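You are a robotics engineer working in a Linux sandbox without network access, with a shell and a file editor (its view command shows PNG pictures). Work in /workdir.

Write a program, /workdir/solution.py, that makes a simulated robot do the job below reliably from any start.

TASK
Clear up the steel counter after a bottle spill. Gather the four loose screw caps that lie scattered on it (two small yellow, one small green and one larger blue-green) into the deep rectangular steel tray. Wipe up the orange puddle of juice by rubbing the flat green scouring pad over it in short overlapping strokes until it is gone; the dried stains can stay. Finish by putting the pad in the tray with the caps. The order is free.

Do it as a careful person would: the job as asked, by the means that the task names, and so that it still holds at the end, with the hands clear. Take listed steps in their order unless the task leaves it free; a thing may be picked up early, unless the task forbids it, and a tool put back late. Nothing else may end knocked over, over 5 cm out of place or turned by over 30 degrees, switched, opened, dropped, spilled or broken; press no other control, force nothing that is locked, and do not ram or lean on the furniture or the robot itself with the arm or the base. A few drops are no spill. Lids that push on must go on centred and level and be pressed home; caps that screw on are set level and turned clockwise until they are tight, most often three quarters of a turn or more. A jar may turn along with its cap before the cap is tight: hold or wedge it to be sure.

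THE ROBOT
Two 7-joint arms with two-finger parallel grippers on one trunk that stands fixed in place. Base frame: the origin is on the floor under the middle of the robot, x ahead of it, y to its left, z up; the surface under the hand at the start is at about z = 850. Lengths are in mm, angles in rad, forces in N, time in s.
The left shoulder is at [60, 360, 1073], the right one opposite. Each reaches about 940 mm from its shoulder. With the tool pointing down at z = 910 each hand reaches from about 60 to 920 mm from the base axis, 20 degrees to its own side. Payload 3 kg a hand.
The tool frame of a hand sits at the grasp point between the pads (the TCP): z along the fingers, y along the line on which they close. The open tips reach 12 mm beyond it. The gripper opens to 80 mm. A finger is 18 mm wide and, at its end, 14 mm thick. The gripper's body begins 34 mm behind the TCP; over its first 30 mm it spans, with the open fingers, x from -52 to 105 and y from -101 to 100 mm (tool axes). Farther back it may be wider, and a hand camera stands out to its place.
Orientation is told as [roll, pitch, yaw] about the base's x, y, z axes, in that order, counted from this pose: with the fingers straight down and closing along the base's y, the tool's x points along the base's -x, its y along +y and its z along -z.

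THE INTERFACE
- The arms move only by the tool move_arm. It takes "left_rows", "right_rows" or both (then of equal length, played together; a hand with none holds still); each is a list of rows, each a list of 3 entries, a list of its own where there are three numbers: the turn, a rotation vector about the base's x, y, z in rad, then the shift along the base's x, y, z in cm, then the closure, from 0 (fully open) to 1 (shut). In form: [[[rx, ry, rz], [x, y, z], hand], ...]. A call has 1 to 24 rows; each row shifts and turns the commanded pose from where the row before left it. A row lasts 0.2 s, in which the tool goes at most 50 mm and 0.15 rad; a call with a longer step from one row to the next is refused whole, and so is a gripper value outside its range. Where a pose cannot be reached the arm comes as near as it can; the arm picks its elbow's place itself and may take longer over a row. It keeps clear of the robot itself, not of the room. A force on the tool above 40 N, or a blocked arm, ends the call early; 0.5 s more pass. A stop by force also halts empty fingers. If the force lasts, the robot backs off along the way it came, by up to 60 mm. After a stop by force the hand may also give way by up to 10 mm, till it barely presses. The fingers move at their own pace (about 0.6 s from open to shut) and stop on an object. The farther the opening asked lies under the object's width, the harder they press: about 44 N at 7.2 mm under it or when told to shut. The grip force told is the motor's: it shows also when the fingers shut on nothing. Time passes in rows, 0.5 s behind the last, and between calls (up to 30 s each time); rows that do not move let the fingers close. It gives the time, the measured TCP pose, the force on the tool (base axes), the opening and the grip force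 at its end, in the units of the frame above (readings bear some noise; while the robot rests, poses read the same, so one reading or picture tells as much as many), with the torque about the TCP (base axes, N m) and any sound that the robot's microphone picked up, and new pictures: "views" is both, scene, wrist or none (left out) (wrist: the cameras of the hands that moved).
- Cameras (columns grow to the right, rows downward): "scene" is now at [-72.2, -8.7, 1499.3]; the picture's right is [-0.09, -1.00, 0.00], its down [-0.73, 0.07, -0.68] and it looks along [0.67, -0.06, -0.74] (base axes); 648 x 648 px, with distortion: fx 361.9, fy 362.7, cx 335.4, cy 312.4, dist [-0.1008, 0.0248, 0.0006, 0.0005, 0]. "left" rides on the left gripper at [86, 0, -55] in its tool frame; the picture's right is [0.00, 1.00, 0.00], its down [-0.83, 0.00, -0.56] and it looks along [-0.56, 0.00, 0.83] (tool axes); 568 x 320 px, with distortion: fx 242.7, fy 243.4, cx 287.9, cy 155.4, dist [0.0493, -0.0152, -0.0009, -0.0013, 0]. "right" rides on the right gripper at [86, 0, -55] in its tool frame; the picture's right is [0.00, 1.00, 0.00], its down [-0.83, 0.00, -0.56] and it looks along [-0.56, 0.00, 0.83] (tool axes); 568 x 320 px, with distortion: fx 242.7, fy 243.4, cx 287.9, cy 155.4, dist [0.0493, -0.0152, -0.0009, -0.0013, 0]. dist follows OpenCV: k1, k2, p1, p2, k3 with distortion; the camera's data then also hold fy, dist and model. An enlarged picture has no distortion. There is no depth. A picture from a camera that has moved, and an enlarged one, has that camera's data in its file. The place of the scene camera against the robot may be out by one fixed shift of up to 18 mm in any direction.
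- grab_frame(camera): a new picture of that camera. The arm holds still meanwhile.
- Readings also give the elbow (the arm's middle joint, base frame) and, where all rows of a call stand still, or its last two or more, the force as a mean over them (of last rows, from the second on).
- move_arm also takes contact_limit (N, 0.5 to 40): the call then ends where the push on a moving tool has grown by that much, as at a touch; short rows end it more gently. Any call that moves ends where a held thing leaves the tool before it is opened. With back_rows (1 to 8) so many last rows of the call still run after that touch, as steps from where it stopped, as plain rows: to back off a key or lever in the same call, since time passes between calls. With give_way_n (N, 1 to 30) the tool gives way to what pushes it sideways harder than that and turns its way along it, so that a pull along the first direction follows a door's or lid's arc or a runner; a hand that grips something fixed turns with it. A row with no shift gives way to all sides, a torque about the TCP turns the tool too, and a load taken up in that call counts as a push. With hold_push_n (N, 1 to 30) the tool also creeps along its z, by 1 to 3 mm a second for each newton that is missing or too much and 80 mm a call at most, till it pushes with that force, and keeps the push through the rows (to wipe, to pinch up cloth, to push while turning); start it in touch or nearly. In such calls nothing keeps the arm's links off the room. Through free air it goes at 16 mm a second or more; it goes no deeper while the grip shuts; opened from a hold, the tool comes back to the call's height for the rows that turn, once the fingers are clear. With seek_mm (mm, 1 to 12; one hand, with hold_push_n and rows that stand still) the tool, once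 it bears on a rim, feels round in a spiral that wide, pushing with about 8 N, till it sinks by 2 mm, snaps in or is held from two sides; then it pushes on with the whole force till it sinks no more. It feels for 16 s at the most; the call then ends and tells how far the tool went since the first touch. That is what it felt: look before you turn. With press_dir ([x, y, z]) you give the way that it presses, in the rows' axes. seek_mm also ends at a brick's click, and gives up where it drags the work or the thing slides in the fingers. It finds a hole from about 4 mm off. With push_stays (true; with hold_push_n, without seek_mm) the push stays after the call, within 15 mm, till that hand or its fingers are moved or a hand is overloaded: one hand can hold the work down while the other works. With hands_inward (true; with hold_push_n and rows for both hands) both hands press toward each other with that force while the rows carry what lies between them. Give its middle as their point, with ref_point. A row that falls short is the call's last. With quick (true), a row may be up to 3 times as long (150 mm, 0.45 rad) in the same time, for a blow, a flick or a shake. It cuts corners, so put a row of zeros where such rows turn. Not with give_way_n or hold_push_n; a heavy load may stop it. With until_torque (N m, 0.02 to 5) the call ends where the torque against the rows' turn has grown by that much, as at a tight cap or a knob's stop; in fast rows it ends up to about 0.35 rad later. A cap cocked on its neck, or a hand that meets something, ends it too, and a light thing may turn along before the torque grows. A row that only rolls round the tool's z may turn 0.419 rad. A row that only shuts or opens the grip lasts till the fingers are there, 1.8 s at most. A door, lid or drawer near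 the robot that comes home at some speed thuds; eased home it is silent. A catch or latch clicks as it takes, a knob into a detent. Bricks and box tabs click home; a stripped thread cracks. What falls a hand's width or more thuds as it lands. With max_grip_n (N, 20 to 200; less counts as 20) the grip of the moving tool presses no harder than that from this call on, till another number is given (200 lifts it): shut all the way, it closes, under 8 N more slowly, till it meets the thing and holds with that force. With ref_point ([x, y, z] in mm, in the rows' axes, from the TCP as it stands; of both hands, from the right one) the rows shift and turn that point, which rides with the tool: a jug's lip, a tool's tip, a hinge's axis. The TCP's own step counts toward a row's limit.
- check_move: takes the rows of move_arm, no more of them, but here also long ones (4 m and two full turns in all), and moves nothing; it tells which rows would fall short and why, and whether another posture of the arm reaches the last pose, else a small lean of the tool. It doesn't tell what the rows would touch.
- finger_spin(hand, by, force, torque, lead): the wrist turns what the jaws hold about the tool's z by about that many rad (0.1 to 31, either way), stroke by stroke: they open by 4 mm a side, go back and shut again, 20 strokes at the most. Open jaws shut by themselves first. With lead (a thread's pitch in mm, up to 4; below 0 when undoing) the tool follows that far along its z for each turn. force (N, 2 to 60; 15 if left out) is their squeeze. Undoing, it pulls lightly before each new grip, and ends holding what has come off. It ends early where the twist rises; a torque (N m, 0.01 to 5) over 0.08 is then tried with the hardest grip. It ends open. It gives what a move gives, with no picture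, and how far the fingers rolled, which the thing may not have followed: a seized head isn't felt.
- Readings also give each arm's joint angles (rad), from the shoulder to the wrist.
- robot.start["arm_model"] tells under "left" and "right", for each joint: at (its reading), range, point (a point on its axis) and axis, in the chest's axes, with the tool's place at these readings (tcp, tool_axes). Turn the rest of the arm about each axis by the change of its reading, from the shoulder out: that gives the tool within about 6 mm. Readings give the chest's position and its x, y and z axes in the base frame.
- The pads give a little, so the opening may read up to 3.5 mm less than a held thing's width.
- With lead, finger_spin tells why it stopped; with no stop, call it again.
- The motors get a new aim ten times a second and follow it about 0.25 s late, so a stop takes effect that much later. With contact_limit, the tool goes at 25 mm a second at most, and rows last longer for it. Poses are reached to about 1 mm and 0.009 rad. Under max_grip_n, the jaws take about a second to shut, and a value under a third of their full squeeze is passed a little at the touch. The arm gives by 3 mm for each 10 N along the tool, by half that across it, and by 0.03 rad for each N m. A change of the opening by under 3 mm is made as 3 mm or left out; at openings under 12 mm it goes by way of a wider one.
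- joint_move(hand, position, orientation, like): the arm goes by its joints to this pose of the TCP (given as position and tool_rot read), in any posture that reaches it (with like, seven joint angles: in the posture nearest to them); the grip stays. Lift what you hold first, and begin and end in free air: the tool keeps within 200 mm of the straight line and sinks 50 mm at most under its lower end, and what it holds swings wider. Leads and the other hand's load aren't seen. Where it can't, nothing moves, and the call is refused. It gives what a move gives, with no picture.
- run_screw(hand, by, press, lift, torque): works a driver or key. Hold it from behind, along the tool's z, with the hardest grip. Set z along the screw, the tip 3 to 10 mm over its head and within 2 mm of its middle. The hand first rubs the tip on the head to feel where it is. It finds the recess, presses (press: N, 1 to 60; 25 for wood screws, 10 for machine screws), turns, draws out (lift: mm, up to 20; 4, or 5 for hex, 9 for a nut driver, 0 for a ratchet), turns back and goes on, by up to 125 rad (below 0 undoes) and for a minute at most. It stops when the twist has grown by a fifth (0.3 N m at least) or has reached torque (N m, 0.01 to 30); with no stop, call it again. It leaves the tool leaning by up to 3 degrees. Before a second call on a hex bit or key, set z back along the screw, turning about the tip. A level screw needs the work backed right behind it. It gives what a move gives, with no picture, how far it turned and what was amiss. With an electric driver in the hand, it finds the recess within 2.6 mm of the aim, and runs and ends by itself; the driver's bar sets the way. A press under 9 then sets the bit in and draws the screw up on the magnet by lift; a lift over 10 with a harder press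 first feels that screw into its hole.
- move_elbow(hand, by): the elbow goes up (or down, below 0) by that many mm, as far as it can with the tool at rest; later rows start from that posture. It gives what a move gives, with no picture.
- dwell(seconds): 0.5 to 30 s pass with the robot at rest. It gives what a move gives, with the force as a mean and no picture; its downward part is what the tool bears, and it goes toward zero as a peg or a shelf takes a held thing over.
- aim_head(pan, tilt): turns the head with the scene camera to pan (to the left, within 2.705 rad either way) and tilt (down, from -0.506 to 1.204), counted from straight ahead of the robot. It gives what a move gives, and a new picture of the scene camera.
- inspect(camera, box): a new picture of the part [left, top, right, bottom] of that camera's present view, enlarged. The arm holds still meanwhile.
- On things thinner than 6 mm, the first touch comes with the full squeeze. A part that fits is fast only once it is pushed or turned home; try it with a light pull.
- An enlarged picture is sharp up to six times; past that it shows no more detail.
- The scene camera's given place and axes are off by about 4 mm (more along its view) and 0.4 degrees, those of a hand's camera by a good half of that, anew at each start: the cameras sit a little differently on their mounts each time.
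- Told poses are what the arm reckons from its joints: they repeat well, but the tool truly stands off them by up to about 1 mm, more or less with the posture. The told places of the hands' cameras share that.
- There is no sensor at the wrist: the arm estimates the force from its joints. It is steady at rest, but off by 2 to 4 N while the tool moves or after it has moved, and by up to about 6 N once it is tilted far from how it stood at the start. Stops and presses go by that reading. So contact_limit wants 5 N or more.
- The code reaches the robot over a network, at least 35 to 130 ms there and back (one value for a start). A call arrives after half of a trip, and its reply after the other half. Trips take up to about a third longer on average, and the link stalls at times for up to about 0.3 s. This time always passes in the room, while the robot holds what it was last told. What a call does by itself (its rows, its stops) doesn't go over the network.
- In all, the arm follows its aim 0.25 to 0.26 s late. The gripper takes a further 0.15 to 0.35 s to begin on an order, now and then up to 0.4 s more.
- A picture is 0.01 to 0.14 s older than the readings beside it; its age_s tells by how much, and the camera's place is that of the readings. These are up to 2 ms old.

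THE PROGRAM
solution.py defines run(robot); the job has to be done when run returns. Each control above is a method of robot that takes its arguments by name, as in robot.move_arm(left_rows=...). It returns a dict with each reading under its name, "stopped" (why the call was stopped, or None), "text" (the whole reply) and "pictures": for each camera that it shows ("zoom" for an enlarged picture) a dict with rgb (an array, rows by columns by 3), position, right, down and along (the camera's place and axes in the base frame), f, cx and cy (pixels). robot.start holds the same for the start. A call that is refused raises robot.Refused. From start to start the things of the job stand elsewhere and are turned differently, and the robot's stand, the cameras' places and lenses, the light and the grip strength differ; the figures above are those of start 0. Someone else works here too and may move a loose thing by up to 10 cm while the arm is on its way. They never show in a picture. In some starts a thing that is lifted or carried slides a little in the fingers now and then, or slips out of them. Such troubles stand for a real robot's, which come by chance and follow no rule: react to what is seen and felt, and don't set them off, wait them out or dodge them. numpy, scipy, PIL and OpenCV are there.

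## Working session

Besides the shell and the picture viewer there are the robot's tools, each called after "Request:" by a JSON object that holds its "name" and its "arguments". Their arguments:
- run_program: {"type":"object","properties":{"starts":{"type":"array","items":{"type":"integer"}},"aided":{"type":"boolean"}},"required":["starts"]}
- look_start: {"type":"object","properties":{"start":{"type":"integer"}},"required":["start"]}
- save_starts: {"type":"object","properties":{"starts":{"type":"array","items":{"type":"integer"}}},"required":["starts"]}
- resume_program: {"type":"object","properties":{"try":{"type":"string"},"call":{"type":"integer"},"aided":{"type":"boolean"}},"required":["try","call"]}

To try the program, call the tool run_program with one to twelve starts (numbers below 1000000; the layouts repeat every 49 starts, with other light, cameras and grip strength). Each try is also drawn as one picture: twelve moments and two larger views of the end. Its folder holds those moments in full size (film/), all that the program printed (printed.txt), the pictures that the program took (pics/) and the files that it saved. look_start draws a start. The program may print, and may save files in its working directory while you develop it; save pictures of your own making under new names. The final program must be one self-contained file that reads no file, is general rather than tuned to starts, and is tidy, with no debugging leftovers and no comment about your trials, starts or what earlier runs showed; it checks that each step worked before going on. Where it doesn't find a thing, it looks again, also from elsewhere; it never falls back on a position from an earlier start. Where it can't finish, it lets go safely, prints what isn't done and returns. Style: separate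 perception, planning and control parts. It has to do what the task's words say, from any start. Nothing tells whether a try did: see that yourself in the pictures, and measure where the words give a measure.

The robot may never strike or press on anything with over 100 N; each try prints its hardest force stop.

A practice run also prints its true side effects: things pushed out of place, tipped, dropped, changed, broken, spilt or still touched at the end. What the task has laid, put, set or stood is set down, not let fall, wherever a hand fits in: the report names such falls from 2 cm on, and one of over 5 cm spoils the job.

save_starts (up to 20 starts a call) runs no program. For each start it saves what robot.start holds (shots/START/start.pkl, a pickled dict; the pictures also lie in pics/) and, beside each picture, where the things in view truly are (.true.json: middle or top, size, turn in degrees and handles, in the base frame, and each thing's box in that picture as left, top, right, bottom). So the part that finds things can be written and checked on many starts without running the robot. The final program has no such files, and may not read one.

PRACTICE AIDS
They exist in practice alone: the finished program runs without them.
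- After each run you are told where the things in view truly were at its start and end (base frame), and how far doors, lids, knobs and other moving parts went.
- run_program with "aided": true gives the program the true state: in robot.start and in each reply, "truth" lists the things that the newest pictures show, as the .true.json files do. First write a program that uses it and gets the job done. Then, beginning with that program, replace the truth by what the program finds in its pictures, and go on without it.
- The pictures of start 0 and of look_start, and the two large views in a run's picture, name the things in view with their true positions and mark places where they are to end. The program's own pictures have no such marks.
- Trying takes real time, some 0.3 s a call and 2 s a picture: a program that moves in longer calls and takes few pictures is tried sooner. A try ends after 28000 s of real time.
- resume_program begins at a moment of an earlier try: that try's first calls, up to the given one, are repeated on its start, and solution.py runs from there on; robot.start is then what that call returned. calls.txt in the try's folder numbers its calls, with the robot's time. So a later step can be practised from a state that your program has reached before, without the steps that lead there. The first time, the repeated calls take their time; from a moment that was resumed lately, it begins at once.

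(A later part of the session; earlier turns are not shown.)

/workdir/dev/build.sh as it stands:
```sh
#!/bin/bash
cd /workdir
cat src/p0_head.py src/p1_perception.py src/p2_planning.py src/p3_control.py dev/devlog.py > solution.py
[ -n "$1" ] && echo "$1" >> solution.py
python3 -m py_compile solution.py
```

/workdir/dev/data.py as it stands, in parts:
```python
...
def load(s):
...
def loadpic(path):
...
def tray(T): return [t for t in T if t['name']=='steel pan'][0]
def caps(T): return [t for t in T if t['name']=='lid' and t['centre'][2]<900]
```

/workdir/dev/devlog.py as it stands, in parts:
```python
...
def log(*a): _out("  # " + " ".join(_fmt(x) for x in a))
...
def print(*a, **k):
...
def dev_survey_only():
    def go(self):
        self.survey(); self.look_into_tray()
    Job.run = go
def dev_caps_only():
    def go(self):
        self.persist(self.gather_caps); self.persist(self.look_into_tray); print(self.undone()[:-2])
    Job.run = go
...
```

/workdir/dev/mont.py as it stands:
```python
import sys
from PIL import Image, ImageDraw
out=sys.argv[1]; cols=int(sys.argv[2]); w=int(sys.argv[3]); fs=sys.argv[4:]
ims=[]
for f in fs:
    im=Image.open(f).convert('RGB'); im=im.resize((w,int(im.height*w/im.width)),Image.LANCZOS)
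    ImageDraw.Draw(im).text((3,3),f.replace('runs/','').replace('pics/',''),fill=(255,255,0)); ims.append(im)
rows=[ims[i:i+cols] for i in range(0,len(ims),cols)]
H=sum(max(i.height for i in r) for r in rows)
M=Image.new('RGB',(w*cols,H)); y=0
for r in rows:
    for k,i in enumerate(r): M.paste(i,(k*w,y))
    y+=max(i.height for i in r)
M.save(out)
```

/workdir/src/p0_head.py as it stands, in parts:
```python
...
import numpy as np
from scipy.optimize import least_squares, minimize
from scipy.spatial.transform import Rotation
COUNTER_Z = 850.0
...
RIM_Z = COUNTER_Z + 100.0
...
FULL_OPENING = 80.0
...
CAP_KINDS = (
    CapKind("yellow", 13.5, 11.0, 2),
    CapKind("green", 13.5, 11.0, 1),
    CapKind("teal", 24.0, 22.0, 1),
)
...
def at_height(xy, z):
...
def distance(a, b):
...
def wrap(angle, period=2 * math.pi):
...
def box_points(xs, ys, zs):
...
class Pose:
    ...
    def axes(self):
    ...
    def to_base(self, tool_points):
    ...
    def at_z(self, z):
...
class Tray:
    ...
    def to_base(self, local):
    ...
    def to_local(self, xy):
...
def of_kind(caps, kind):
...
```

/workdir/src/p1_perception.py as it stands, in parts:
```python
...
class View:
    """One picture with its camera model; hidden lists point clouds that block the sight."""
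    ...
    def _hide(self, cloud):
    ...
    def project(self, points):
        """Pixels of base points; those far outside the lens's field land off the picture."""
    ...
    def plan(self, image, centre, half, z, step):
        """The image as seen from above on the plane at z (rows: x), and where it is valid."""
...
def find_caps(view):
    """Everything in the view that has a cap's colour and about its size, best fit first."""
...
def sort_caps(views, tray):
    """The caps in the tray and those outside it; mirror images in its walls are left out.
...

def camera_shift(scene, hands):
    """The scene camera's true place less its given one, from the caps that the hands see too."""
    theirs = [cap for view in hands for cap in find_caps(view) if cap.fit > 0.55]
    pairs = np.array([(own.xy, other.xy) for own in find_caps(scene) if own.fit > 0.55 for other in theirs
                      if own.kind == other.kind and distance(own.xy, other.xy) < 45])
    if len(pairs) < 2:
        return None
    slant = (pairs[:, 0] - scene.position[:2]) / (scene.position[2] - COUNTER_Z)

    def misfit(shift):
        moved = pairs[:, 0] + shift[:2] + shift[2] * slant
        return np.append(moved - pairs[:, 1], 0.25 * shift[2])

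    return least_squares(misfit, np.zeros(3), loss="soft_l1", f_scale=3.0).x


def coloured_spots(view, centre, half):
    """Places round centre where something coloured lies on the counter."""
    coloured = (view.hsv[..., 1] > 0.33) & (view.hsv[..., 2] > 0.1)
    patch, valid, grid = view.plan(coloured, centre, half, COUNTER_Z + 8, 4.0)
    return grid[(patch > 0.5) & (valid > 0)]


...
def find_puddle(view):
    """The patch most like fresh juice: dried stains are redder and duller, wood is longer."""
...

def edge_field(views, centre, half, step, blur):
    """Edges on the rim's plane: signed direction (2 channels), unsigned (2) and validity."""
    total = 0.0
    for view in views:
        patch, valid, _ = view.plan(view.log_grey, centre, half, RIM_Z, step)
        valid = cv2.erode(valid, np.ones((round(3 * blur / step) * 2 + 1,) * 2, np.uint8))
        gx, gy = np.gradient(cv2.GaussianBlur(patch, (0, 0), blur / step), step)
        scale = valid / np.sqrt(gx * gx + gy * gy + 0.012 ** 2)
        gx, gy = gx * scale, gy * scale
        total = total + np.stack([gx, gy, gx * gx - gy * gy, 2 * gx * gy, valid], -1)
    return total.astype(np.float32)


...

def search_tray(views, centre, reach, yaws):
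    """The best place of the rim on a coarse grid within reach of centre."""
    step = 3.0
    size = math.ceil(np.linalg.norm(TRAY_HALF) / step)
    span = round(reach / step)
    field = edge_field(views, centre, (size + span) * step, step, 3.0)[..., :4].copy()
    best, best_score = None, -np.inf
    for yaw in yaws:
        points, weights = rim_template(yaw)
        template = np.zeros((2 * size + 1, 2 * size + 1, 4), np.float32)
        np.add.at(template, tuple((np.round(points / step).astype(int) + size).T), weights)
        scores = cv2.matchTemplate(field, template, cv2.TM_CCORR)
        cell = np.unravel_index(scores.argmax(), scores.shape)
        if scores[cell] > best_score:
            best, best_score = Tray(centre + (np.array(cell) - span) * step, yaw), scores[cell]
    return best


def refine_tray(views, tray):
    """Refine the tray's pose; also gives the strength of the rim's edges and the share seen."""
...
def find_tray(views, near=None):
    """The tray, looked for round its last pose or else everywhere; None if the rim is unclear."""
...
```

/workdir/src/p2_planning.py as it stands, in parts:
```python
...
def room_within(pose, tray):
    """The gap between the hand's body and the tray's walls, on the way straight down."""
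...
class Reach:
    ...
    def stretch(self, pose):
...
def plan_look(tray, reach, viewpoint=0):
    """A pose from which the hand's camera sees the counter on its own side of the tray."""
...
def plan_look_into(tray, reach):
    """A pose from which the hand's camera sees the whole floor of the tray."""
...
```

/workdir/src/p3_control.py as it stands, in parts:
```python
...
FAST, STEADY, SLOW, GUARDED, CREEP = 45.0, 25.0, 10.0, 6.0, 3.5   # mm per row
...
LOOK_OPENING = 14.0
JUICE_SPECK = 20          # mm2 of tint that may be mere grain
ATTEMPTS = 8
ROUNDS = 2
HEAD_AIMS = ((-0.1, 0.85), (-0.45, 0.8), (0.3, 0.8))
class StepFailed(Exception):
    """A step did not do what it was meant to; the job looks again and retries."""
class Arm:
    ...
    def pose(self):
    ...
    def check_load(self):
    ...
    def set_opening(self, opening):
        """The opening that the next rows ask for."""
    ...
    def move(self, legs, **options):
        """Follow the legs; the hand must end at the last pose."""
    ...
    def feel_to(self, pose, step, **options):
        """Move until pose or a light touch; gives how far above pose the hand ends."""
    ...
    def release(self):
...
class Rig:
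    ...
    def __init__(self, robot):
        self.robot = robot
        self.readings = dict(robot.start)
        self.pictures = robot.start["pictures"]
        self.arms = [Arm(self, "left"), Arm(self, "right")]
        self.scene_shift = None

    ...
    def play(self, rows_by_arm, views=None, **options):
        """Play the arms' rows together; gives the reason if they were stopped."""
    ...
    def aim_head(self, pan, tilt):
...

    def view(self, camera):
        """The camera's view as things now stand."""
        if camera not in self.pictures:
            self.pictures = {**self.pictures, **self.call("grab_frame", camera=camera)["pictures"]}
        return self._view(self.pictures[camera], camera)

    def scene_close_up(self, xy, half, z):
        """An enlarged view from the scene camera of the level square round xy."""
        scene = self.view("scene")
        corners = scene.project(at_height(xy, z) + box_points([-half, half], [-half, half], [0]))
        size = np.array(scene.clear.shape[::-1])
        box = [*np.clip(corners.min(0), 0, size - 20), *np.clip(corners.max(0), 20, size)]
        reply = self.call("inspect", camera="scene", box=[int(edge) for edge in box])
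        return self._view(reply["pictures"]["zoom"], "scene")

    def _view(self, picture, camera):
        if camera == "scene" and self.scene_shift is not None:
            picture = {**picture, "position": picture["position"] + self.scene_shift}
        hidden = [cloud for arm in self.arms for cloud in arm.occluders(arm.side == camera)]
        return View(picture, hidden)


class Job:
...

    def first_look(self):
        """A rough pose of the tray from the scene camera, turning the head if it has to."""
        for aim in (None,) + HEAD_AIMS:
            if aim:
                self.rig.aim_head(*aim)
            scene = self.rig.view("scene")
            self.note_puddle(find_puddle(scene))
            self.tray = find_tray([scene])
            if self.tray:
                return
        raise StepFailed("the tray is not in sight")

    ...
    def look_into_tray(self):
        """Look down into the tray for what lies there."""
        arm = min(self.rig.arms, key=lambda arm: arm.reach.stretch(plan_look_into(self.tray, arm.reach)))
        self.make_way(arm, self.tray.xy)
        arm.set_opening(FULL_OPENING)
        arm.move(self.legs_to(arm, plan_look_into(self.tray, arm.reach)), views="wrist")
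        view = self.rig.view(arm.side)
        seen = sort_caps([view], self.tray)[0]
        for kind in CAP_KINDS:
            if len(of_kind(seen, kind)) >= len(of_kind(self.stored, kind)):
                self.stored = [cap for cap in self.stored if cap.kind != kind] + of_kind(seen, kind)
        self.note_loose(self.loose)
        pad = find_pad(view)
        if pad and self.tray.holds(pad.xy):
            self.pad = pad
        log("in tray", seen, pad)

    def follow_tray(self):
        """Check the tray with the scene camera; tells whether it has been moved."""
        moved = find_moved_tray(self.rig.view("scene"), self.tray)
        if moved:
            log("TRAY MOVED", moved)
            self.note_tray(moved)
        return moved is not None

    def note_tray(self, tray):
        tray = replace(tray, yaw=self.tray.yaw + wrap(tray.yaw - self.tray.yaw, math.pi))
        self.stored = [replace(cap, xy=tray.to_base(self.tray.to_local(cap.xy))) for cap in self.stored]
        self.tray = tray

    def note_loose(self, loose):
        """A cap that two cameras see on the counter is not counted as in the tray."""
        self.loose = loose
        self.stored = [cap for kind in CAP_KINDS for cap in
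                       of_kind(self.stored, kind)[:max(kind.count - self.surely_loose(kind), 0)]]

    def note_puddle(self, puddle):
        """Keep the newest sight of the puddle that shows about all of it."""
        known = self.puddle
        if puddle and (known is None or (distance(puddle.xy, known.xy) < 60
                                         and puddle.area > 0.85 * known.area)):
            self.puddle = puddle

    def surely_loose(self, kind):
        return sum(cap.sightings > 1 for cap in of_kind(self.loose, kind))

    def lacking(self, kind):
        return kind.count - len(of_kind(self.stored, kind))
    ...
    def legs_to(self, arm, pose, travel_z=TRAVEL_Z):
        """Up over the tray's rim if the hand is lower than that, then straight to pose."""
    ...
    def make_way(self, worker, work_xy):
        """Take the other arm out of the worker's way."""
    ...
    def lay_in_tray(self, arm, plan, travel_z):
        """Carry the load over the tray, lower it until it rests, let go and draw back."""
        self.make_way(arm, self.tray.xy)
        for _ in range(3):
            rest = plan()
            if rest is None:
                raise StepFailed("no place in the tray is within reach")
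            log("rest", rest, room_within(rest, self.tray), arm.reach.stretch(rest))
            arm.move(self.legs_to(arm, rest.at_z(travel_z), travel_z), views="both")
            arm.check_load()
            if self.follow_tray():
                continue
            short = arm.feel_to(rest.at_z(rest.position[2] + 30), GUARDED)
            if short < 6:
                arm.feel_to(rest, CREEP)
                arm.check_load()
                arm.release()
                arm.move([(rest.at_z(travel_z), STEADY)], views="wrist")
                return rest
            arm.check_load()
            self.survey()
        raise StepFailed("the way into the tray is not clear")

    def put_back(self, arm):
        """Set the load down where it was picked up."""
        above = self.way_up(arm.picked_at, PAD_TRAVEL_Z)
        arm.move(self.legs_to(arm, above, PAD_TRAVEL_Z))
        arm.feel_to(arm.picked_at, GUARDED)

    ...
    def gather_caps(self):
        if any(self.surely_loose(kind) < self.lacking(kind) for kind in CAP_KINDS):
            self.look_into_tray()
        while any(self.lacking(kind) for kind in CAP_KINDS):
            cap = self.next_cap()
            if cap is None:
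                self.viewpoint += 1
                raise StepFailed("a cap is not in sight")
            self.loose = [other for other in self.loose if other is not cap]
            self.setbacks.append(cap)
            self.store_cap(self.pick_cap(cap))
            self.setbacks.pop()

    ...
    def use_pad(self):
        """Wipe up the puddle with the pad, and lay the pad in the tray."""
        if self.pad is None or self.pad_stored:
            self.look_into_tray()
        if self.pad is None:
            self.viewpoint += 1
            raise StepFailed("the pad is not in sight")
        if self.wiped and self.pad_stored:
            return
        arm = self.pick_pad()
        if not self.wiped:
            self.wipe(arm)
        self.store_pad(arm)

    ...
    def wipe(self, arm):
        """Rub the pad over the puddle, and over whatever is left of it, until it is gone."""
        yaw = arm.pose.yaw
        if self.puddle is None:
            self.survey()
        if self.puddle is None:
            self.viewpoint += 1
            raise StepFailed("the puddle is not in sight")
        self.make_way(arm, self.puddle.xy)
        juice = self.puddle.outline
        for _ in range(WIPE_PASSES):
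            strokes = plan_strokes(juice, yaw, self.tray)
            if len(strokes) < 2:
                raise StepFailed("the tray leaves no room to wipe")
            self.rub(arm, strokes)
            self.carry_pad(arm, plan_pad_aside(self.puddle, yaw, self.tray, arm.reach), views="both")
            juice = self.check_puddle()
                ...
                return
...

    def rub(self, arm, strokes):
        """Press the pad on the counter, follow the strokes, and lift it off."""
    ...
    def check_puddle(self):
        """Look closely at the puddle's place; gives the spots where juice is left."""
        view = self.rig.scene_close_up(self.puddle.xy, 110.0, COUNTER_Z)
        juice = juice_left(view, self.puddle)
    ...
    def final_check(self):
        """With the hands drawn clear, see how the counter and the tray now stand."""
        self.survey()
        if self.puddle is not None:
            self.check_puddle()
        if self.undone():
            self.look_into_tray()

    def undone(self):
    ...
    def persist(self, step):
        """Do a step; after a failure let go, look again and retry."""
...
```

Request:
{"name": "run_program", "arguments": {"starts": [1,2,3,4,6,7,25,27,29,11], "aided": true}}

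```text
start 1: the program ran to its end; ended at 7 s after 3 calls; force stops 0; side effects: none; picture: runs/007_start1/film.png
truly, at the start (base frame, mm): lid middle [431.0, 80.0, 855.0], turned -90.0 degrees; steel pan middle [536.0, -89.0, 900.0], turned 0.0 degrees; lid middle [461.0, -400.0, 855.0], turned -90.0 degrees; lid middle [561.0, -410.0, 861.0], turned -90.0 degrees; lid middle [531.0, 90.0, 855.0], turned -90.0 degrees; scouring pad middle [700.0, 170.0, 855.0]; mug middle [940.0, -330.0, 1497.0], turned -140.0 degrees
truly, at the end (base frame, mm): lid middle [431.0, 80.0, 855.0], turned -90.0 degrees; steel pan middle [536.0, -89.0, 900.0], turned 0.0 degrees; lid middle [461.0, -400.0, 855.0], turned -90.0 degrees; lid middle [561.0, -410.0, 861.0], turned -90.0 degrees; lid middle [531.0, 90.0, 855.0], turned -90.0 degrees; scouring pad middle [700.0, 170.0, 855.0]; kitchen scale tare button middle [885.0, 15.0, 869.0], slid to -0.0 (shut 0.0, open 2.0); hand scoop middle [891.0, -170.0, 871.0], turned -85.0 degrees
truly, parts that move: kitchen scale tare button slides from 0 (shut) to 2 (open) mm: -0 at the start, -0 to -0 on the way, -0 at the end

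start 2: the program ran to its end; ended at 8 s after 3 calls; force stops 0; side effects: none; picture: runs/007_start2/film.png
truly, at the start (base frame, mm): lid middle [498.0, 80.0, 855.0], turned -90.0 degrees; steel pan middle [650.0, -155.0, 900.0], turned -2.0 degrees; lid middle [528.0, -400.0, 855.0], turned -90.0 degrees; lid middle [628.0, -410.0, 861.0], turned -90.0 degrees; lid middle [598.0, 90.0, 855.0], turned -90.0 degrees; scouring pad middle [700.0, 170.0, 855.0]
truly, at the end (base frame, mm): lid middle [498.0, 80.0, 855.0], turned -90.0 degrees; steel pan middle [650.0, -155.0, 900.0], turned -2.0 degrees; lid middle [528.0, -400.0, 855.0], turned -90.0 degrees; lid middle [628.0, -410.0, 861.0], turned -90.0 degrees; lid middle [598.0, 90.0, 855.0], turned -90.0 degrees; scouring pad middle [700.0, 170.0, 855.0]; hand scoop middle [958.0, -170.0, 871.0], turned -85.0 degrees; kitchen scale tare button middle [952.0, 15.0, 869.0], slid to -0.0 (shut 0.0, open 2.0)
truly, parts that move: kitchen scale tare button slides from 0 (shut) to 2 (open) mm: -0 at the start, -0 to -0 on the way, -0 at the end

start 3: the program ran to its end; ended at 9 s after 3 calls; force stops 0; side effects: none; picture: runs/007_start3/film.png
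truly, at the start (base frame, mm): lid middle [400.0, 80.0, 855.0], turned -90.0 degrees; steel pan middle [493.0, -164.0, 900.0], turned 178.0 degrees; lid middle [430.0, -400.0, 855.0], turned -90.0 degrees; lid middle [530.0, -410.0, 861.0], turned -90.0 degrees; lid middle [500.0, 90.0, 855.0], turned -90.0 degrees; scouring pad middle [650.0, 170.0, 855.0]; nail brush middle [640.0, -550.0, 867.0], turned -102.0 degrees; teaspoon middle [810.0, 300.0, 857.0], turned -80.0 degrees; sanitiser bottle trigger middle [1003.0, -433.0, 1075.0], turned to -0.0 degrees (shut 0.0, open 20.0)
truly, at the end (base frame, mm): lid middle [400.0, 80.0, 855.0], turned -90.0 degrees; steel pan middle [493.0, -164.0, 900.0], turned 178.0 degrees; lid middle [430.0, -400.0, 855.0], turned -90.0 degrees; lid middle [530.0, -410.0, 861.0], turned -90.0 degrees; lid middle [500.0, 90.0, 855.0], turned -90.0 degrees; scouring pad middle [650.0, 170.0, 855.0]; hand scoop middle [860.0, -170.0, 871.0], turned -85.0 degrees
truly, parts that move: sanitiser bottle trigger turns from 0 (shut) to 20 (open) degrees: -0 at the start, -0 to -0 on the way, -0 at the end

start 4: the program ran to its end; ended at 7 s after 3 calls; force stops 0; side effects: none; picture: runs/007_start4/film.png
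truly, at the start (base frame, mm): lid middle [334.0, 130.0, 855.0], turned -90.0 degrees; steel pan middle [497.0, -62.0, 900.0], turned 169.0 degrees; lid middle [364.0, -350.0, 855.0], turned -90.0 degrees; lid middle [464.0, -360.0, 861.0], turned -90.0 degrees; lid middle [434.0, 140.0, 855.0], turned -90.0 degrees; scouring pad middle [600.0, 220.0, 855.0]; dinner plate middle [900.0, 190.0, 1462.0], turned -113.0 degrees; teaspoon middle [744.0, 350.0, 857.0], turned -80.0 degrees; clear tub lid middle [894.0, 340.0, 956.0], turned -87.0 degrees; nail brush middle [574.0, -500.0, 867.0], turned -102.0 degrees; used mug middle [824.0, -320.0, 897.0], turned 110.0 degrees; hand scoop middle [794.0, -120.0, 871.0], turned -85.0 degrees; kitchen scale tare button middle [788.0, 65.0, 869.0], slid to -0.0 (shut 0.0, open 2.0)
truly, at the end (base frame, mm): lid middle [334.0, 130.0, 855.0], turned -90.0 degrees; steel pan middle [497.0, -62.0, 900.0], turned 169.0 degrees; lid middle [364.0, -350.0, 855.0], turned -90.0 degrees; lid middle [464.0, -360.0, 861.0], turned -90.0 degrees; lid middle [434.0, 140.0, 855.0], turned -90.0 degrees; scouring pad middle [600.0, 220.0, 855.0]; hand scoop middle [794.0, -120.0, 871.0], turned -85.0 degrees; kitchen scale tare button middle [788.0, 65.0, 869.0], slid to -0.0 (shut 0.0, open 2.0)
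truly, parts that move: kitchen scale tare button slides from 0 (shut) to 2 (open) mm: -0 at the start, -0 to -0 on the way, -0 at the end

start 6: the program ran to its end; ended at 7 s after 3 calls; force stops 0; side effects: none; picture: runs/007_start6/film.png
truly, at the start (base frame, mm): lid middle [455.0, 80.0, 855.0], turned -90.0 degrees; steel pan middle [599.0, -173.0, 900.0], turned -7.0 degrees; lid middle [485.0, -400.0, 855.0], turned -90.0 degrees; lid middle [585.0, -410.0, 861.0], turned -90.0 degrees; lid middle [555.0, 90.0, 855.0], turned -90.0 degrees; scouring pad middle [700.0, 170.0, 855.0]
truly, at the end (base frame, mm): lid middle [455.0, 80.0, 855.0], turned -90.0 degrees; steel pan middle [599.0, -173.0, 900.0], turned -7.0 degrees; lid middle [485.0, -400.0, 855.0], turned -90.0 degrees; lid middle [585.0, -410.0, 861.0], turned -90.0 degrees; lid middle [555.0, 90.0, 855.0], turned -90.0 degrees; scouring pad middle [700.0, 170.0, 855.0]; hand scoop middle [915.0, -170.0, 871.0], turned -85.0 degrees; kitchen scale tare button middle [909.0, 15.0, 869.0], slid to -0.0 (shut 0.0, open 2.0)
truly, parts that move: kitchen scale tare button slides from 0 (shut) to 2 (open) mm: -0 at the start, -0 to -0 on the way, -0 at the end

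start 7: the program ran to its end; ended at 7 s after 3 calls; force stops 0; side effects: none; picture: runs/007_start7/film.png
truly, at the start (base frame, mm): lid middle [396.0, 130.0, 855.0], turned -90.0 degrees; steel pan middle [532.0, -101.0, 900.0], turned 149.0 degrees; lid middle [426.0, -350.0, 855.0], turned -90.0 degrees; lid middle [526.0, -360.0, 861.0], turned -90.0 degrees; lid middle [496.0, 140.0, 855.0], turned -90.0 degrees; scouring pad middle [650.0, 220.0, 855.0]; nail brush middle [636.0, -500.0, 867.0], turned -102.0 degrees
truly, at the end (base frame, mm): lid middle [396.0, 130.0, 855.0], turned -90.0 degrees; steel pan middle [532.0, -101.0, 900.0], turned 149.0 degrees; lid middle [426.0, -350.0, 855.0], turned -90.0 degrees; lid middle [526.0, -360.0, 861.0], turned -90.0 degrees; lid middle [496.0, 140.0, 855.0], turned -90.0 degrees; scouring pad middle [650.0, 220.0, 855.0]; hand scoop middle [856.0, -120.0, 871.0], turned -85.0 degrees; kitchen scale tare button middle [850.0, 65.0, 869.0], slid to -0.0 (shut 0.0, open 2.0)
truly, parts that move: kitchen scale tare button slides from 0 (shut) to 2 (open) mm: -0 at the start, -0 to -0 on the way, -0 at the end

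start 25: the program ran to its end; ended at 7 s after 3 calls; force stops 0; side effects: none; picture: runs/007_start25/film.png
truly, at the start (base frame, mm): lid middle [317.0, 80.0, 855.0], turned -90.0 degrees; steel pan middle [430.0, -215.0, 900.0], turned -173.0 degrees; lid middle [347.0, -400.0, 855.0], turned -90.0 degrees; lid middle [447.0, -410.0, 861.0], turned -90.0 degrees; lid middle [417.0, 90.0, 855.0], turned -90.0 degrees; scouring pad middle [600.0, 170.0, 855.0]; teaspoon middle [727.0, 300.0, 857.0], turned -80.0 degrees; clear tub lid middle [877.0, 290.0, 956.0], turned -87.0 degrees; sanitiser bottle trigger middle [921.0, -433.0, 1075.0], turned to -0.0 degrees (shut 0.0, open 20.0); kitchen scale tare button middle [771.0, 15.0, 869.0], slid to -0.0 (shut 0.0, open 2.0)
truly, at the end (base frame, mm): lid middle [317.0, 80.0, 855.0], turned -90.0 degrees; steel pan middle [430.0, -215.0, 900.0], turned -173.0 degrees; lid middle [347.0, -400.0, 855.0], turned -90.0 degrees; lid middle [447.0, -410.0, 861.0], turned -90.0 degrees; lid middle [417.0, 90.0, 855.0], turned -90.0 degrees; scouring pad middle [600.0, 170.0, 855.0]; nail brush middle [557.0, -550.0, 867.0], turned -102.0 degrees; hand scoop middle [777.0, -170.0, 871.0], turned -85.0 degrees
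truly, parts that move: sanitiser bottle trigger turns from 0 (shut) to 20 (open) degrees: -0 at the start, -0 to -0 on the way, -0 at the end; kitchen scale tare button slides from 0 (shut) to 2 (open) mm: -0 at the start, -0 to -0 on the way, -0 at the end

start 27: the program ran to its end; ended at 9 s after 3 calls; force stops 0; side effects: none; picture: runs/007_start27/film.png
truly, at the start (base frame, mm): lid middle [314.0, 80.0, 855.0], turned -90.0 degrees; steel pan middle [407.0, -201.0, 900.0], turned -88.0 degrees; lid middle [344.0, -400.0, 855.0], turned -90.0 degrees; lid middle [444.0, -410.0, 861.0], turned -90.0 degrees; lid middle [414.0, 90.0, 855.0], turned -90.0 degrees; scouring pad middle [600.0, 170.0, 855.0]; hand scoop middle [774.0, -170.0, 871.0], turned -85.0 degrees; used mug middle [804.0, -370.0, 897.0], turned 110.0 degrees; sanitiser bottle trigger middle [918.0, -433.0, 1075.0], turned to -0.0 degrees (shut 0.0, open 20.0); teaspoon middle [724.0, 300.0, 857.0], turned -80.0 degrees; lid middle [904.0, -230.0, 956.0], turned -90.0 degrees; clear tub lid middle [874.0, 290.0, 956.0], turned -87.0 degrees; kitchen scale tare button middle [768.0, 15.0, 869.0], slid to -0.0 (shut 0.0, open 2.0); nail brush middle [554.0, -550.0, 867.0], turned -102.0 degrees; soda crystals tub middle [904.0, -230.0, 904.0], turned -90.0 degrees; clear tub middle [874.0, 290.0, 900.0], turned -87.0 degrees
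truly, at the end (base frame, mm): lid middle [314.0, 80.0, 855.0], turned -90.0 degrees; steel pan middle [407.0, -201.0, 900.0], turned -88.0 degrees; lid middle [344.0, -400.0, 855.0], turned -90.0 degrees; lid middle [444.0, -410.0, 861.0], turned -90.0 degrees; lid middle [414.0, 90.0, 855.0], turned -90.0 degrees; scouring pad middle [600.0, 170.0, 855.0]; nail brush middle [554.0, -550.0, 867.0], turned -102.0 degrees
truly, parts that move: sanitiser bottle trigger turns from 0 (shut) to 20 (open) degrees: -0 at the start, -0 to -0 on the way, -0 at the end; kitchen scale tare button slides from 0 (shut) to 2 (open) mm: -0 at the start, -0 to -0 on the way, -0 at the end

start 29: the program ran to its end; ended at 7 s after 3 calls; force stops 0; side effects: none; picture: runs/007_start29/film.png
truly, at the start (base frame, mm): lid middle [374.0, 130.0, 855.0], turned -90.0 degrees; steel pan middle [514.0, -175.0, 900.0], turned 3.0 degrees; lid middle [404.0, -350.0, 855.0], turned -90.0 degrees; lid middle [504.0, -360.0, 861.0], turned -90.0 degrees; lid middle [474.0, 140.0, 855.0], turned -90.0 degrees; scouring pad middle [650.0, 220.0, 855.0]; mug middle [890.0, -280.0, 1497.0], turned -140.0 degrees; sanitiser bottle trigger middle [978.0, -384.0, 1075.0], turned to -0.0 degrees (shut 0.0, open 20.0); used mug middle [864.0, -320.0, 897.0], turned 110.0 degrees; hand scoop middle [834.0, -120.0, 871.0], turned -85.0 degrees; lid middle [964.0, -180.0, 956.0], turned -90.0 degrees; side plate middle [950.0, -80.0, 1460.0], turned -113.0 degrees; side plate middle [950.0, -80.0, 1466.0], turned -69.0 degrees; nail brush middle [614.0, -500.0, 867.0], turned -102.0 degrees; mug middle [890.0, -410.0, 1497.0], turned -157.0 degrees; side plate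 middle [950.0, -80.0, 1472.0], turned -88.0 degrees
truly, at the end (base frame, mm): lid middle [374.0, 130.0, 855.0], turned -90.0 degrees; steel pan middle [514.0, -175.0, 900.0], turned 3.0 degrees; lid middle [404.0, -350.0, 855.0], turned -90.0 degrees; lid middle [504.0, -360.0, 861.0], turned -90.0 degrees; lid middle [474.0, 140.0, 855.0], turned -90.0 degrees; scouring pad middle [650.0, 220.0, 855.0]; hand scoop middle [834.0, -120.0, 871.0], turned -85.0 degrees; nail brush middle [614.0, -500.0, 867.0], turned -102.0 degrees
truly, parts that move: sanitiser bottle trigger turns from 0 (shut) to 20 (open) degrees: -0 at the start, -0 to -0 on the way, -0 at the end

start 11: the program ran to its end; ended at 7 s after 3 calls; force stops 0; side effects: none; picture: runs/007_start11/film.png
truly, at the start (base frame, mm): lid middle [381.0, 30.0, 855.0], turned -90.0 degrees; steel pan middle [590.0, -254.0, 900.0], turned 7.0 degrees; lid middle [411.0, -450.0, 855.0], turned -90.0 degrees; lid middle [511.0, -460.0, 861.0], turned -90.0 degrees; lid middle [481.0, 40.0, 855.0], turned -90.0 degrees; scouring pad middle [650.0, 120.0, 855.0]; nail brush middle [621.0, -600.0, 867.0], turned -102.0 degrees
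truly, at the end (base frame, mm): lid middle [381.0, 30.0, 855.0], turned -90.0 degrees; steel pan middle [590.0, -254.0, 900.0], turned 7.0 degrees; lid middle [411.0, -450.0, 855.0], turned -90.0 degrees; lid middle [511.0, -460.0, 861.0], turned -90.0 degrees; lid middle [481.0, 40.0, 855.0], turned -90.0 degrees; scouring pad middle [650.0, 120.0, 855.0]; hand scoop middle [841.0, -220.0, 871.0], turned -85.0 degrees; used mug middle [871.0, -420.0, 897.0], turned 110.0 degrees; kitchen scale tare button middle [835.0, -35.0, 869.0], slid to -0.0 (shut 0.0, open 2.0); lid middle [971.0, -280.0, 956.0], turned -90.0 degrees; nail brush middle [621.0, -600.0, 867.0], turned -102.0 degrees; soda crystals tub middle [971.0, -280.0, 904.0], turned -90.0 degrees
truly, parts that move: kitchen scale tare button slides from 0 (shut) to 2 (open) mm: -0 at the start, -0 to -0 on the way, -0 at the end
```

```bash
cd /workdir && ls runs/007_start1; cat > dev/t9.py <<'E'
import sys,glob,re; sys.path.insert(0,'dev')
import numpy as np, data
for d in sorted(glob.glob(f'runs/{sys.argv[1]}_start*')):
    s=int(d.split('start')[1]); t=data.tray(data.load(s%49)[1]); L=open(d+'/log.txt').read()
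    out=[]
    for m in list(re.finditer(r'tray fit Tray\[\s*(\S+)\s+(\S+?)\s*\](\S+) (\S+)',L))[1:3]:
        x,y,a,q=map(float,m.groups()); out.append('%5.1f %5.1f %4.1f q%.2f'%(x-t['centre'][0],y-t['centre'][1],(a-t['yaw']+90)%180-90,q))
    sv=re.search(r'loose (.*)',L).group(1)
    print(s,' | '.join(out), re.findall(r'([a-z])[a-z]+\[[^\]]*\](\d\.\d+x\d)',sv.split('Pad')[0]).__repr__().replace("', '","").replace("'","").replace('(','').replace(')',''), sv[sv.rindex('['):], re.search(r'in tray (.*)',L).group(1))
E
python3 dev/t9.py 007; python3 dev/mont.py dev/a.png 4 320 $(for s in 1 7 25 11; do ls runs/007_start$s/pics/*zoom.png; done) $(for s in 1 7 25 11; do ls runs/007_start$s/pics/*right.png | tail -1; done)
```

```text
calls.txt
film
film.png
log.txt
pics
printed.txt
solution.py
1  -3.0   0.3  0.5 q1.33 |  -4.3   0.0  0.4 q1.38 [g0.76x2, t0.74x3, y0.72x2, y0.73x2, g0.66x1, g0.71x1] [ 18.3   0.8 -22.7] [] Pad[660.7 198.6]64.6/0.33
11 -18.5   2.8  0.9 q1.03 |  -9.1   3.6  0.7 q1.02 [g0.77x2, y0.75x2, t0.77x2, y0.77x2, g0.74x1] [ -3.9 -10.9 -25.9] [] Pad[655.7  62.1]179.8/0.29
2  -9.7   1.8  0.3 q1.19 |  -6.0   0.4  0.2 q1.16 [g0.74x2, y0.73x2, t0.77x2, y0.76x2, g0.71x1] [ -3.9   1.2 -23.6] [] Pad[704.7 136.7]1.9/0.62
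25  -5.9  -0.8  0.2 q1.30 |  -6.8  -1.6  0.1 q1.34 [g0.74x2, y0.72x3, y0.75x1, t0.56x1, g0.67x1] [ 6.4  2.5 -7.3] [] None
27  -3.0  -9.6 -1.0 q1.36 |  -6.7  -4.1 -1.2 q1.23 [g0.74x2, y0.72x2, y0.73x1, t0.53x1, g0.70x1] [-21.7  -6.2  -1.8] [] None
29  -5.1   2.3 -0.2 q1.32 |  -9.9   0.7  0.1 q1.23 [g0.75x2, y0.73x2, t0.77x1, y0.74x2, g0.73x1] [ 14.6   2.3 -19.7] [] None
3  -0.1   0.8  0.0 q1.22 |  -1.0   0.5 -0.1 q1.27 [y0.72x2, g0.72x2, y0.74x2, t0.67x2, g0.71x1] [ 10.    1.2 -14.5] [] Pad[637.5 127.1]88.9/0.28
4  -7.5   0.3  0.6 q1.40 |  -8.4   0.1  0.4 q1.50 [g0.76x2, y0.75x2, t0.79x2, y0.76x2, g0.69x1] [ -6.6   5.3 -17. ] [] Pad[596.6 202.3]89.1/0.67
6  -4.4   3.9  0.5 q1.13 |  -5.2   3.3  0.2 q1.26 [g0.74x2, y0.73x2, t0.75x2, y0.73x2, g0.69x1] [  0.4  -5.  -14.9] [] Pad[705.5 129.6]179.1/0.45
7  -9.4   0.4 -0.3 q1.38 | -15.0   1.6  0.3 q1.28 [g0.75x2, y0.72x2, y0.68x3, t0.76x2, g0.70x1] [ 12.2   2.6 -10.4] [] Pad[642.4 184.9]89.5/0.51
```

View /workdir/dev/a.png

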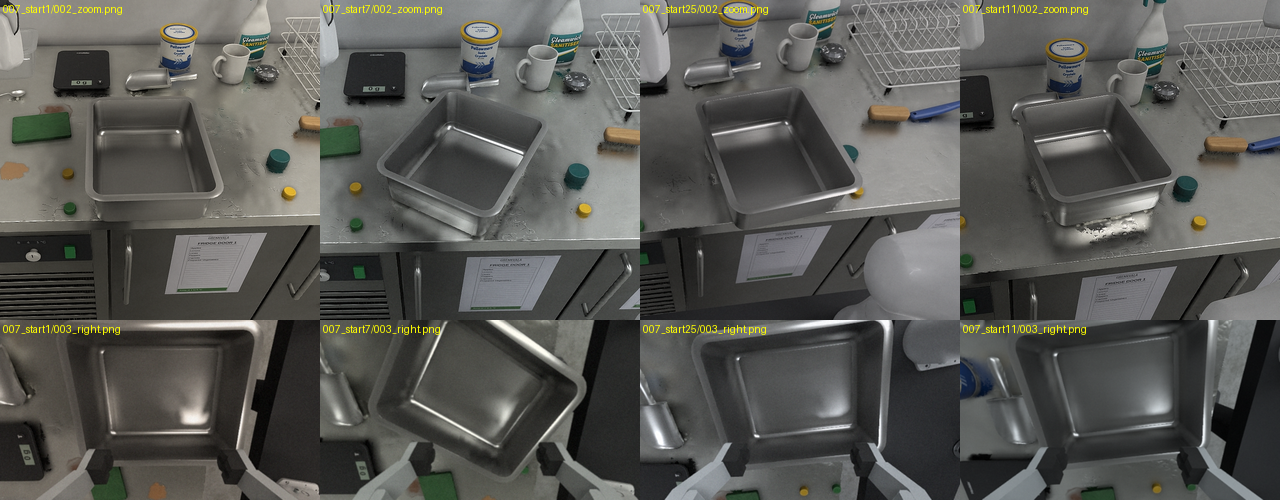

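```bash
cd /workdir && cat > dev/t10.py <<'E'
import sys,glob,re,json; sys.path.insert(0,'dev'); sys.path.insert(0,'.')
import numpy as np, data, solution as S
S.log=lambda *a:None
def fingers(v,opening):
    # tool frame from the camera's axes
    R=np.array([[0,1,0],[-.83,0,-.56],[-.56,0,.83]]); A=v.axes.T@R; tcp=v.position-A@[86,0,-55]; half=opening/2
    f=np.concatenate([S.box_points([-13, 13], [half - 4, half + 20], [15, -5]),S.box_points([-13, 13], [half + 6, half + 32], [-34])])
    for p in (f,f*[1,-1,1]): v._hide(tcp+p@A.T)
    return v
if __name__=='__main__':
  for d in sorted(glob.glob(f'runs/{sys.argv[1]}_start*')):
    s=int(d.split('start')[1]); T=data.load(s%49)[1]; t=data.tray(T); true=S.Tray(np.array(t['centre'][:2]),np.radians(t['yaw']))
    top=fingers(S.View(data.loadpic(d+'/pics/003_right.png')),80)
    def err(tr): return '%5.1f %5.1f %4.1f'%(*(tr.xy-true.xy),np.degrees(S.wrap(tr.yaw-true.yaw,np.pi)))
    o=[]
    for reach in (24,130):
        tr,q,seen=S.refine_tray([top],S.search_tray([top],true.xy+[7,-5],reach,true.yaw+np.radians(np.arange(-5,5.1,2))))
        o.append(err(tr)+' q%.2f s%.2f'%(q,seen))
    sc=S.View(data.loadpic(d+'/pics/001_scene.png')); hands=[fingers(S.View(data.loadpic(d+f'/pics/001_{h}.png')),14) for h in('left','right')]
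    e=[]
    for v in hands:
        for k in S.find_caps(v):
            for c in data.caps(T):
                if S.distance(k.xy,c['centre'][:2])<15 and k.fit>.55: e.append('%s%.0f,%.0f'%(k.kind.colour[0],*(k.xy-c['centre'][:2])))
    print(s,' | '.join(o),' '.join(e))
E
python3 dev/t10.py 007
```

```text
1  -2.7   1.2 -0.2 q1.85 s0.62 |  -2.7   1.2 -0.2 q1.85 s0.62 g-1,-2 t-5,1 y-1,-2 t2,2 y4,3
11  -1.3  -1.0  1.3 q1.75 s0.57 |  -1.3  -1.0  1.3 q1.75 s0.57 g-4,-3 y-1,-3 t-3,3 y-6,3
2   1.2  -2.0  0.4 q1.89 s0.62 |   1.2  -2.0  0.4 q1.89 s0.62 g-1,-4 y1,-4 t0,1 y-1,3
25   1.3  -2.2 -0.5 q1.87 s0.64 |   1.3  -2.2 -0.5 q1.87 s0.64 g3,-0 y1,0 y-0,-2 y-2,-8 t-7,-6
27   1.0  -2.2  0.1 q1.73 s0.51 |   1.0  -2.2  0.1 q1.73 s0.51 g0,-2 y3,-1 y0,2 t-4,-2
29   1.3  -0.7 -0.7 q1.86 s0.62 |   1.3  -0.7 -0.7 q1.86 s0.62 g3,-3 y4,-1 t3,0 y2,2
3  -0.2  -2.4  0.4 q1.99 s0.62 |  -0.2  -2.4  0.4 q1.99 s0.62 y2,-1 g1,-2 y1,0 t1,-1
4  -0.3  -3.2  0.4 q1.84 s0.63 |  -0.3  -3.2  0.4 q1.84 s0.63 g1,1 y1,0 t-2,-2 y-2,-0
6   0.3   2.3  0.6 q1.73 s0.61 |   0.3   2.3  0.6 q1.73 s0.61 g0,-1 y0,-0 t1,4 y-0,6
7  -4.1  -3.8 -0.3 q1.71 s0.68 |  -4.1  -3.8 -0.3 q1.71 s0.68 g-3,-2 y-1,-1 y1,-2 t-5,0 y-3,2
```

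```bash
cd /workdir && python3 - <<'E'
p='src/p1_perception.py'; s=open(p).read()
a=s.index("def camera_shift"); b=s.index("def coloured_spots")
s=s[:a]+s[b:]
# single-view tray fitting
s=s.replace('''def edge_field(views, centre, half, step, blur):
    """Edges on the rim's plane: signed direction (2 channels), unsigned (2) and validity."""
    total = 0.0
    for view in views:
        patch, valid, _ = view.plan(view.log_grey, centre, half, RIM_Z, step)
        valid = cv2.erode(valid, np.ones((round(3 * blur / step) * 2 + 1,) * 2, np.uint8))
        gx, gy = np.gradient(cv2.GaussianBlur(patch, (0, 0), blur / step), step)
        scale = valid / np.sqrt(gx * gx + gy * gy + 0.012 ** 2)
        gx, gy = gx * scale, gy * scale
        total = total + np.stack([gx, gy, gx * gx - gy * gy, 2 * gx * gy, valid], -1)
    return total.astype(np.float32)
''','''def edge_field(view, centre, half, step, blur):
    """Edges on the rim's plane: signed direction (2 channels), unsigned (2) and validity."""
    patch, valid, _ = view.plan(view.log_grey, centre, half, RIM_Z, step)
    valid = cv2.erode(valid, np.ones((round(3 * blur / step) * 2 + 1,) * 2, np.uint8))
    gx, gy = np.gradient(cv2.GaussianBlur(patch, (0, 0), blur / step), step)
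    scale = valid / np.sqrt(gx * gx + gy * gy + 0.012 ** 2)
    gx, gy = gx * scale, gy * scale
    return np.stack([gx, gy, gx * gx - gy * gy, 2 * gx * gy, valid], -1).astype(np.float32)
''')
a=s.index("def search_tray")
s=s[:a]+s[a:].replace("(views,","(view,").replace("[view]","view")
open(p,'w').write(s)
p='src/p0_head.py'; s=open(p).read()
s=s.replace("least_squares, minimize","minimize"); open(p,'w').write(s)

p='src/p3_control.py'; s=open(p).read()
a=s.index("    def first_look"); b=s.index("    def follow_tray")
s=s[:a]+'''    def spot_tray(self):
        """A rough pose of the tray from the scene camera, turning the head if it has to."""
        for aim in (None,) + HEAD_AIMS:
            if aim:
                self.rig.aim_head(*aim)
            scene = self.rig.view("scene")
            self.note_puddle(find_puddle(scene))
            tray = (self.tray and find_tray(scene, self.tray)) or find_tray(scene)
            if tray:
                self.note_tray(tray)
                return scene
        raise StepFailed("the tray is not in sight")

    def raise_hands(self):
        """Bring both hands high up, one on each side of the tray."""
        rows = {}
        for arm in self.rig.arms:
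            arm.set_opening(LOOK_OPENING)
            rows[arm] = arm.rows(self.legs_to(arm, plan_look(self.tray, arm.reach, self.viewpoint)))
        self.rig.play(rows, views="both")

    def look_into_tray(self):
        """The view of a hand's camera straight down into the tray."""
        looks = {arm: plan_look_into(self.tray, arm.reach) for arm in self.rig.arms}
        arm = min(looks, key=lambda arm: arm.reach.stretch(looks[arm]))
        self.make_way(arm, self.tray.xy)
        arm.set_opening(FULL_OPENING)
        arm.move(self.legs_to(arm, looks[arm]), views="wrist")
        return self.rig.view(arm.side)

    def survey(self):
        """Find everything anew: from both sides of the tray, from the head and from above."""
        if self.tray is None:
            self.spot_tray()
        self.raise_hands()
        sides = [self.rig.view(arm.side) for arm in self.rig.arms]
        scene = self.spot_tray()
        above = self.look_into_tray()
        tray = find_tray(above, self.tray)
        if tray:
            scene.position += self.rig.correct_scene(tray.xy - self.tray.xy)
            self.note_tray(tray)
        views = sides + [scene, above]
        self.note_caps(sort_caps([above], self.tray)[0], sort_caps(views, self.tray)[1])
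        self.pad = max(filter(None, map(find_pad, views)), key=lambda pad: pad.fit, default=None)
        for view in sides + [scene]:
            self.note_puddle(find_puddle(view))
        self.surveyed = True
        log("survey", self.tray, "stored", self.stored, "loose", self.loose, self.pad, self.puddle and self.puddle.xy, self.rig.scene_shift)

'''+s[b:]
a=s.index("    def note_tray"); b=s.index("    def note_puddle")
s=s[:a]+'''    def note_tray(self, tray):
        """The caps in the tray go along with it."""
        if self.tray:
            tray = replace(tray, yaw=self.tray.yaw + wrap(tray.yaw - self.tray.yaw, math.pi))
            self.stored = [replace(cap, xy=tray.to_base(self.tray.to_local(cap.xy)))
                           for cap in self.stored]
        self.tray = tray

    def note_caps(self, in_tray, loose):
        """A cap that was set in the tray counts as there, unless two cameras see it outside."""
        stored = []
        for kind in CAP_KINDS:
            inside = max(of_kind(in_tray, kind), of_kind(self.stored, kind), key=len)
            outside = sum(cap.sightings > 1 for cap in of_kind(loose, kind))
            stored += inside[:max(kind.count - outside, 0)]
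        self.stored, self.loose = stored, loose

'''+s[b:]
s=s.replace('''    def surely_loose(self, kind):
        return sum(cap.sightings > 1 for cap in of_kind(self.loose, kind))

''','')
s=s.replace('''        if any(self.surely_loose(kind) < self.lacking(kind) for kind in CAP_KINDS):
            self.look_into_tray()
''','')
s=s.replace('''        if self.pad is None or self.pad_stored:
            self.look_into_tray()
''','')
s=s.replace("self.scene_shift = None","self.scene_shift = np.zeros(3)")
s=s.replace('''        if camera == "scene" and self.scene_shift is not None:''','''        if camera == "scene":''')
s=s.replace('''    def view(self, camera):
''','''    def correct_scene(self, offset):
        """Shift the scene camera's given place by offset, if that is plausible; gives the shift."""
        shift = at_height(offset, 0.0)
        if np.linalg.norm(self.scene_shift + shift) > MAX_SCENE_SHIFT:
            return np.zeros(3)
        self.scene_shift += shift
        return shift

    def view(self, camera):
''')
s=s.replace("ATTEMPTS = 8","MAX_SCENE_SHIFT = 45.0\nATTEMPTS = 8")
s=s.replace('''    def scene_close_up(self, xy, half, z):
        """An enlarged view from the scene camera of the level square round xy."""''','''    def scene_close_up(self, xy, half):
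        """An enlarged view from the scene camera of the counter round xy."""''')
s=s.replace("corners = scene.project(at_height(xy, z) + box_points([-half, half], [-half, half], [0]))","square = box_points([-half, half], [-half, half], [0])\n        corners = scene.project(at_height(xy, COUNTER_Z) + square)")
s=s.replace("110.0, COUNTER_Z)","110.0)")
a=s.index("        for _ in range(3):\n            rest = plan()"); b=s.index("    def put_back")
s=s[:a]+'''        for _ in range(3):
            rest = plan()
            if rest is None:
                raise StepFailed("no place in the tray is within reach")
            log("rest", rest, room_within(rest, self.tray), arm.reach.stretch(rest))
            arm.move(self.legs_to(arm, rest.at_z(travel_z), travel_z), views="both")
            arm.check_load()
            if self.follow_tray():
                continue
            short = arm.feel_to(rest.at_z(rest.position[2] + 28), GUARDED)
            arm.check_load()
            if short < 6:
                arm.feel_to(rest, CREEP)
                arm.release()
                arm.move([(rest.at_z(travel_z), STEADY)], views="wrist")
                return rest
            arm.move([(arm.pose.at_z(travel_z), STEADY)])
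        raise StepFailed("the way into the tray is not clear")

'''+s[b:]
s=s.replace('''        if self.puddle is None:
            self.survey()
        if self.puddle is None:
            self.viewpoint += 1
            raise StepFailed("the puddle is not in sight")
''','''        if self.puddle is None:
            self.look_under_pad(arm)
''')
s=s.replace('''    def rub(self''','''    def look_under_pad(self, arm):
        """Take the pad away from where it lay, in case it hid the puddle."""
        self.make_way(arm, self.tray.xy)
        away = replace(plan_look(self.tray, arm.reach), yaw=arm.pose.yaw, lean=0.0)
        arm.move(self.legs_to(arm, away), views="both")
        self.note_puddle(find_puddle(self.rig.view("scene")))
        if self.puddle is None:
            self.viewpoint += 1
            raise StepFailed("the puddle is not in sight")

    def rub(self''')
s=s.replace("        self.make_way(arm, self.tray.xy)\n        away =","        away =")
s=s.replace('''        """With the hands drawn clear, see how the counter and the tray now stand."""
        self.survey()
        if self.puddle is not None:
            self.check_puddle()
        if self.undone():
            self.look_into_tray()
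''','''        """See how the counter and the tray now stand, and leave the hands clear of both."""
        self.survey()
        self.raise_hands()
        if self.puddle is not None:
            self.check_puddle()
''')
open(p,'w').write(s)
p='dev/devlog.py'; s=open(p).read()
s=s.replace("self.survey(); self.look_into_tray()","self.survey()").replace("self.persist(self.look_into_tray)","self.persist(self.survey)")
open(p,'w').write(s)
E
dev/build.sh "dev_caps_only()"
```

```text
(no output)
```

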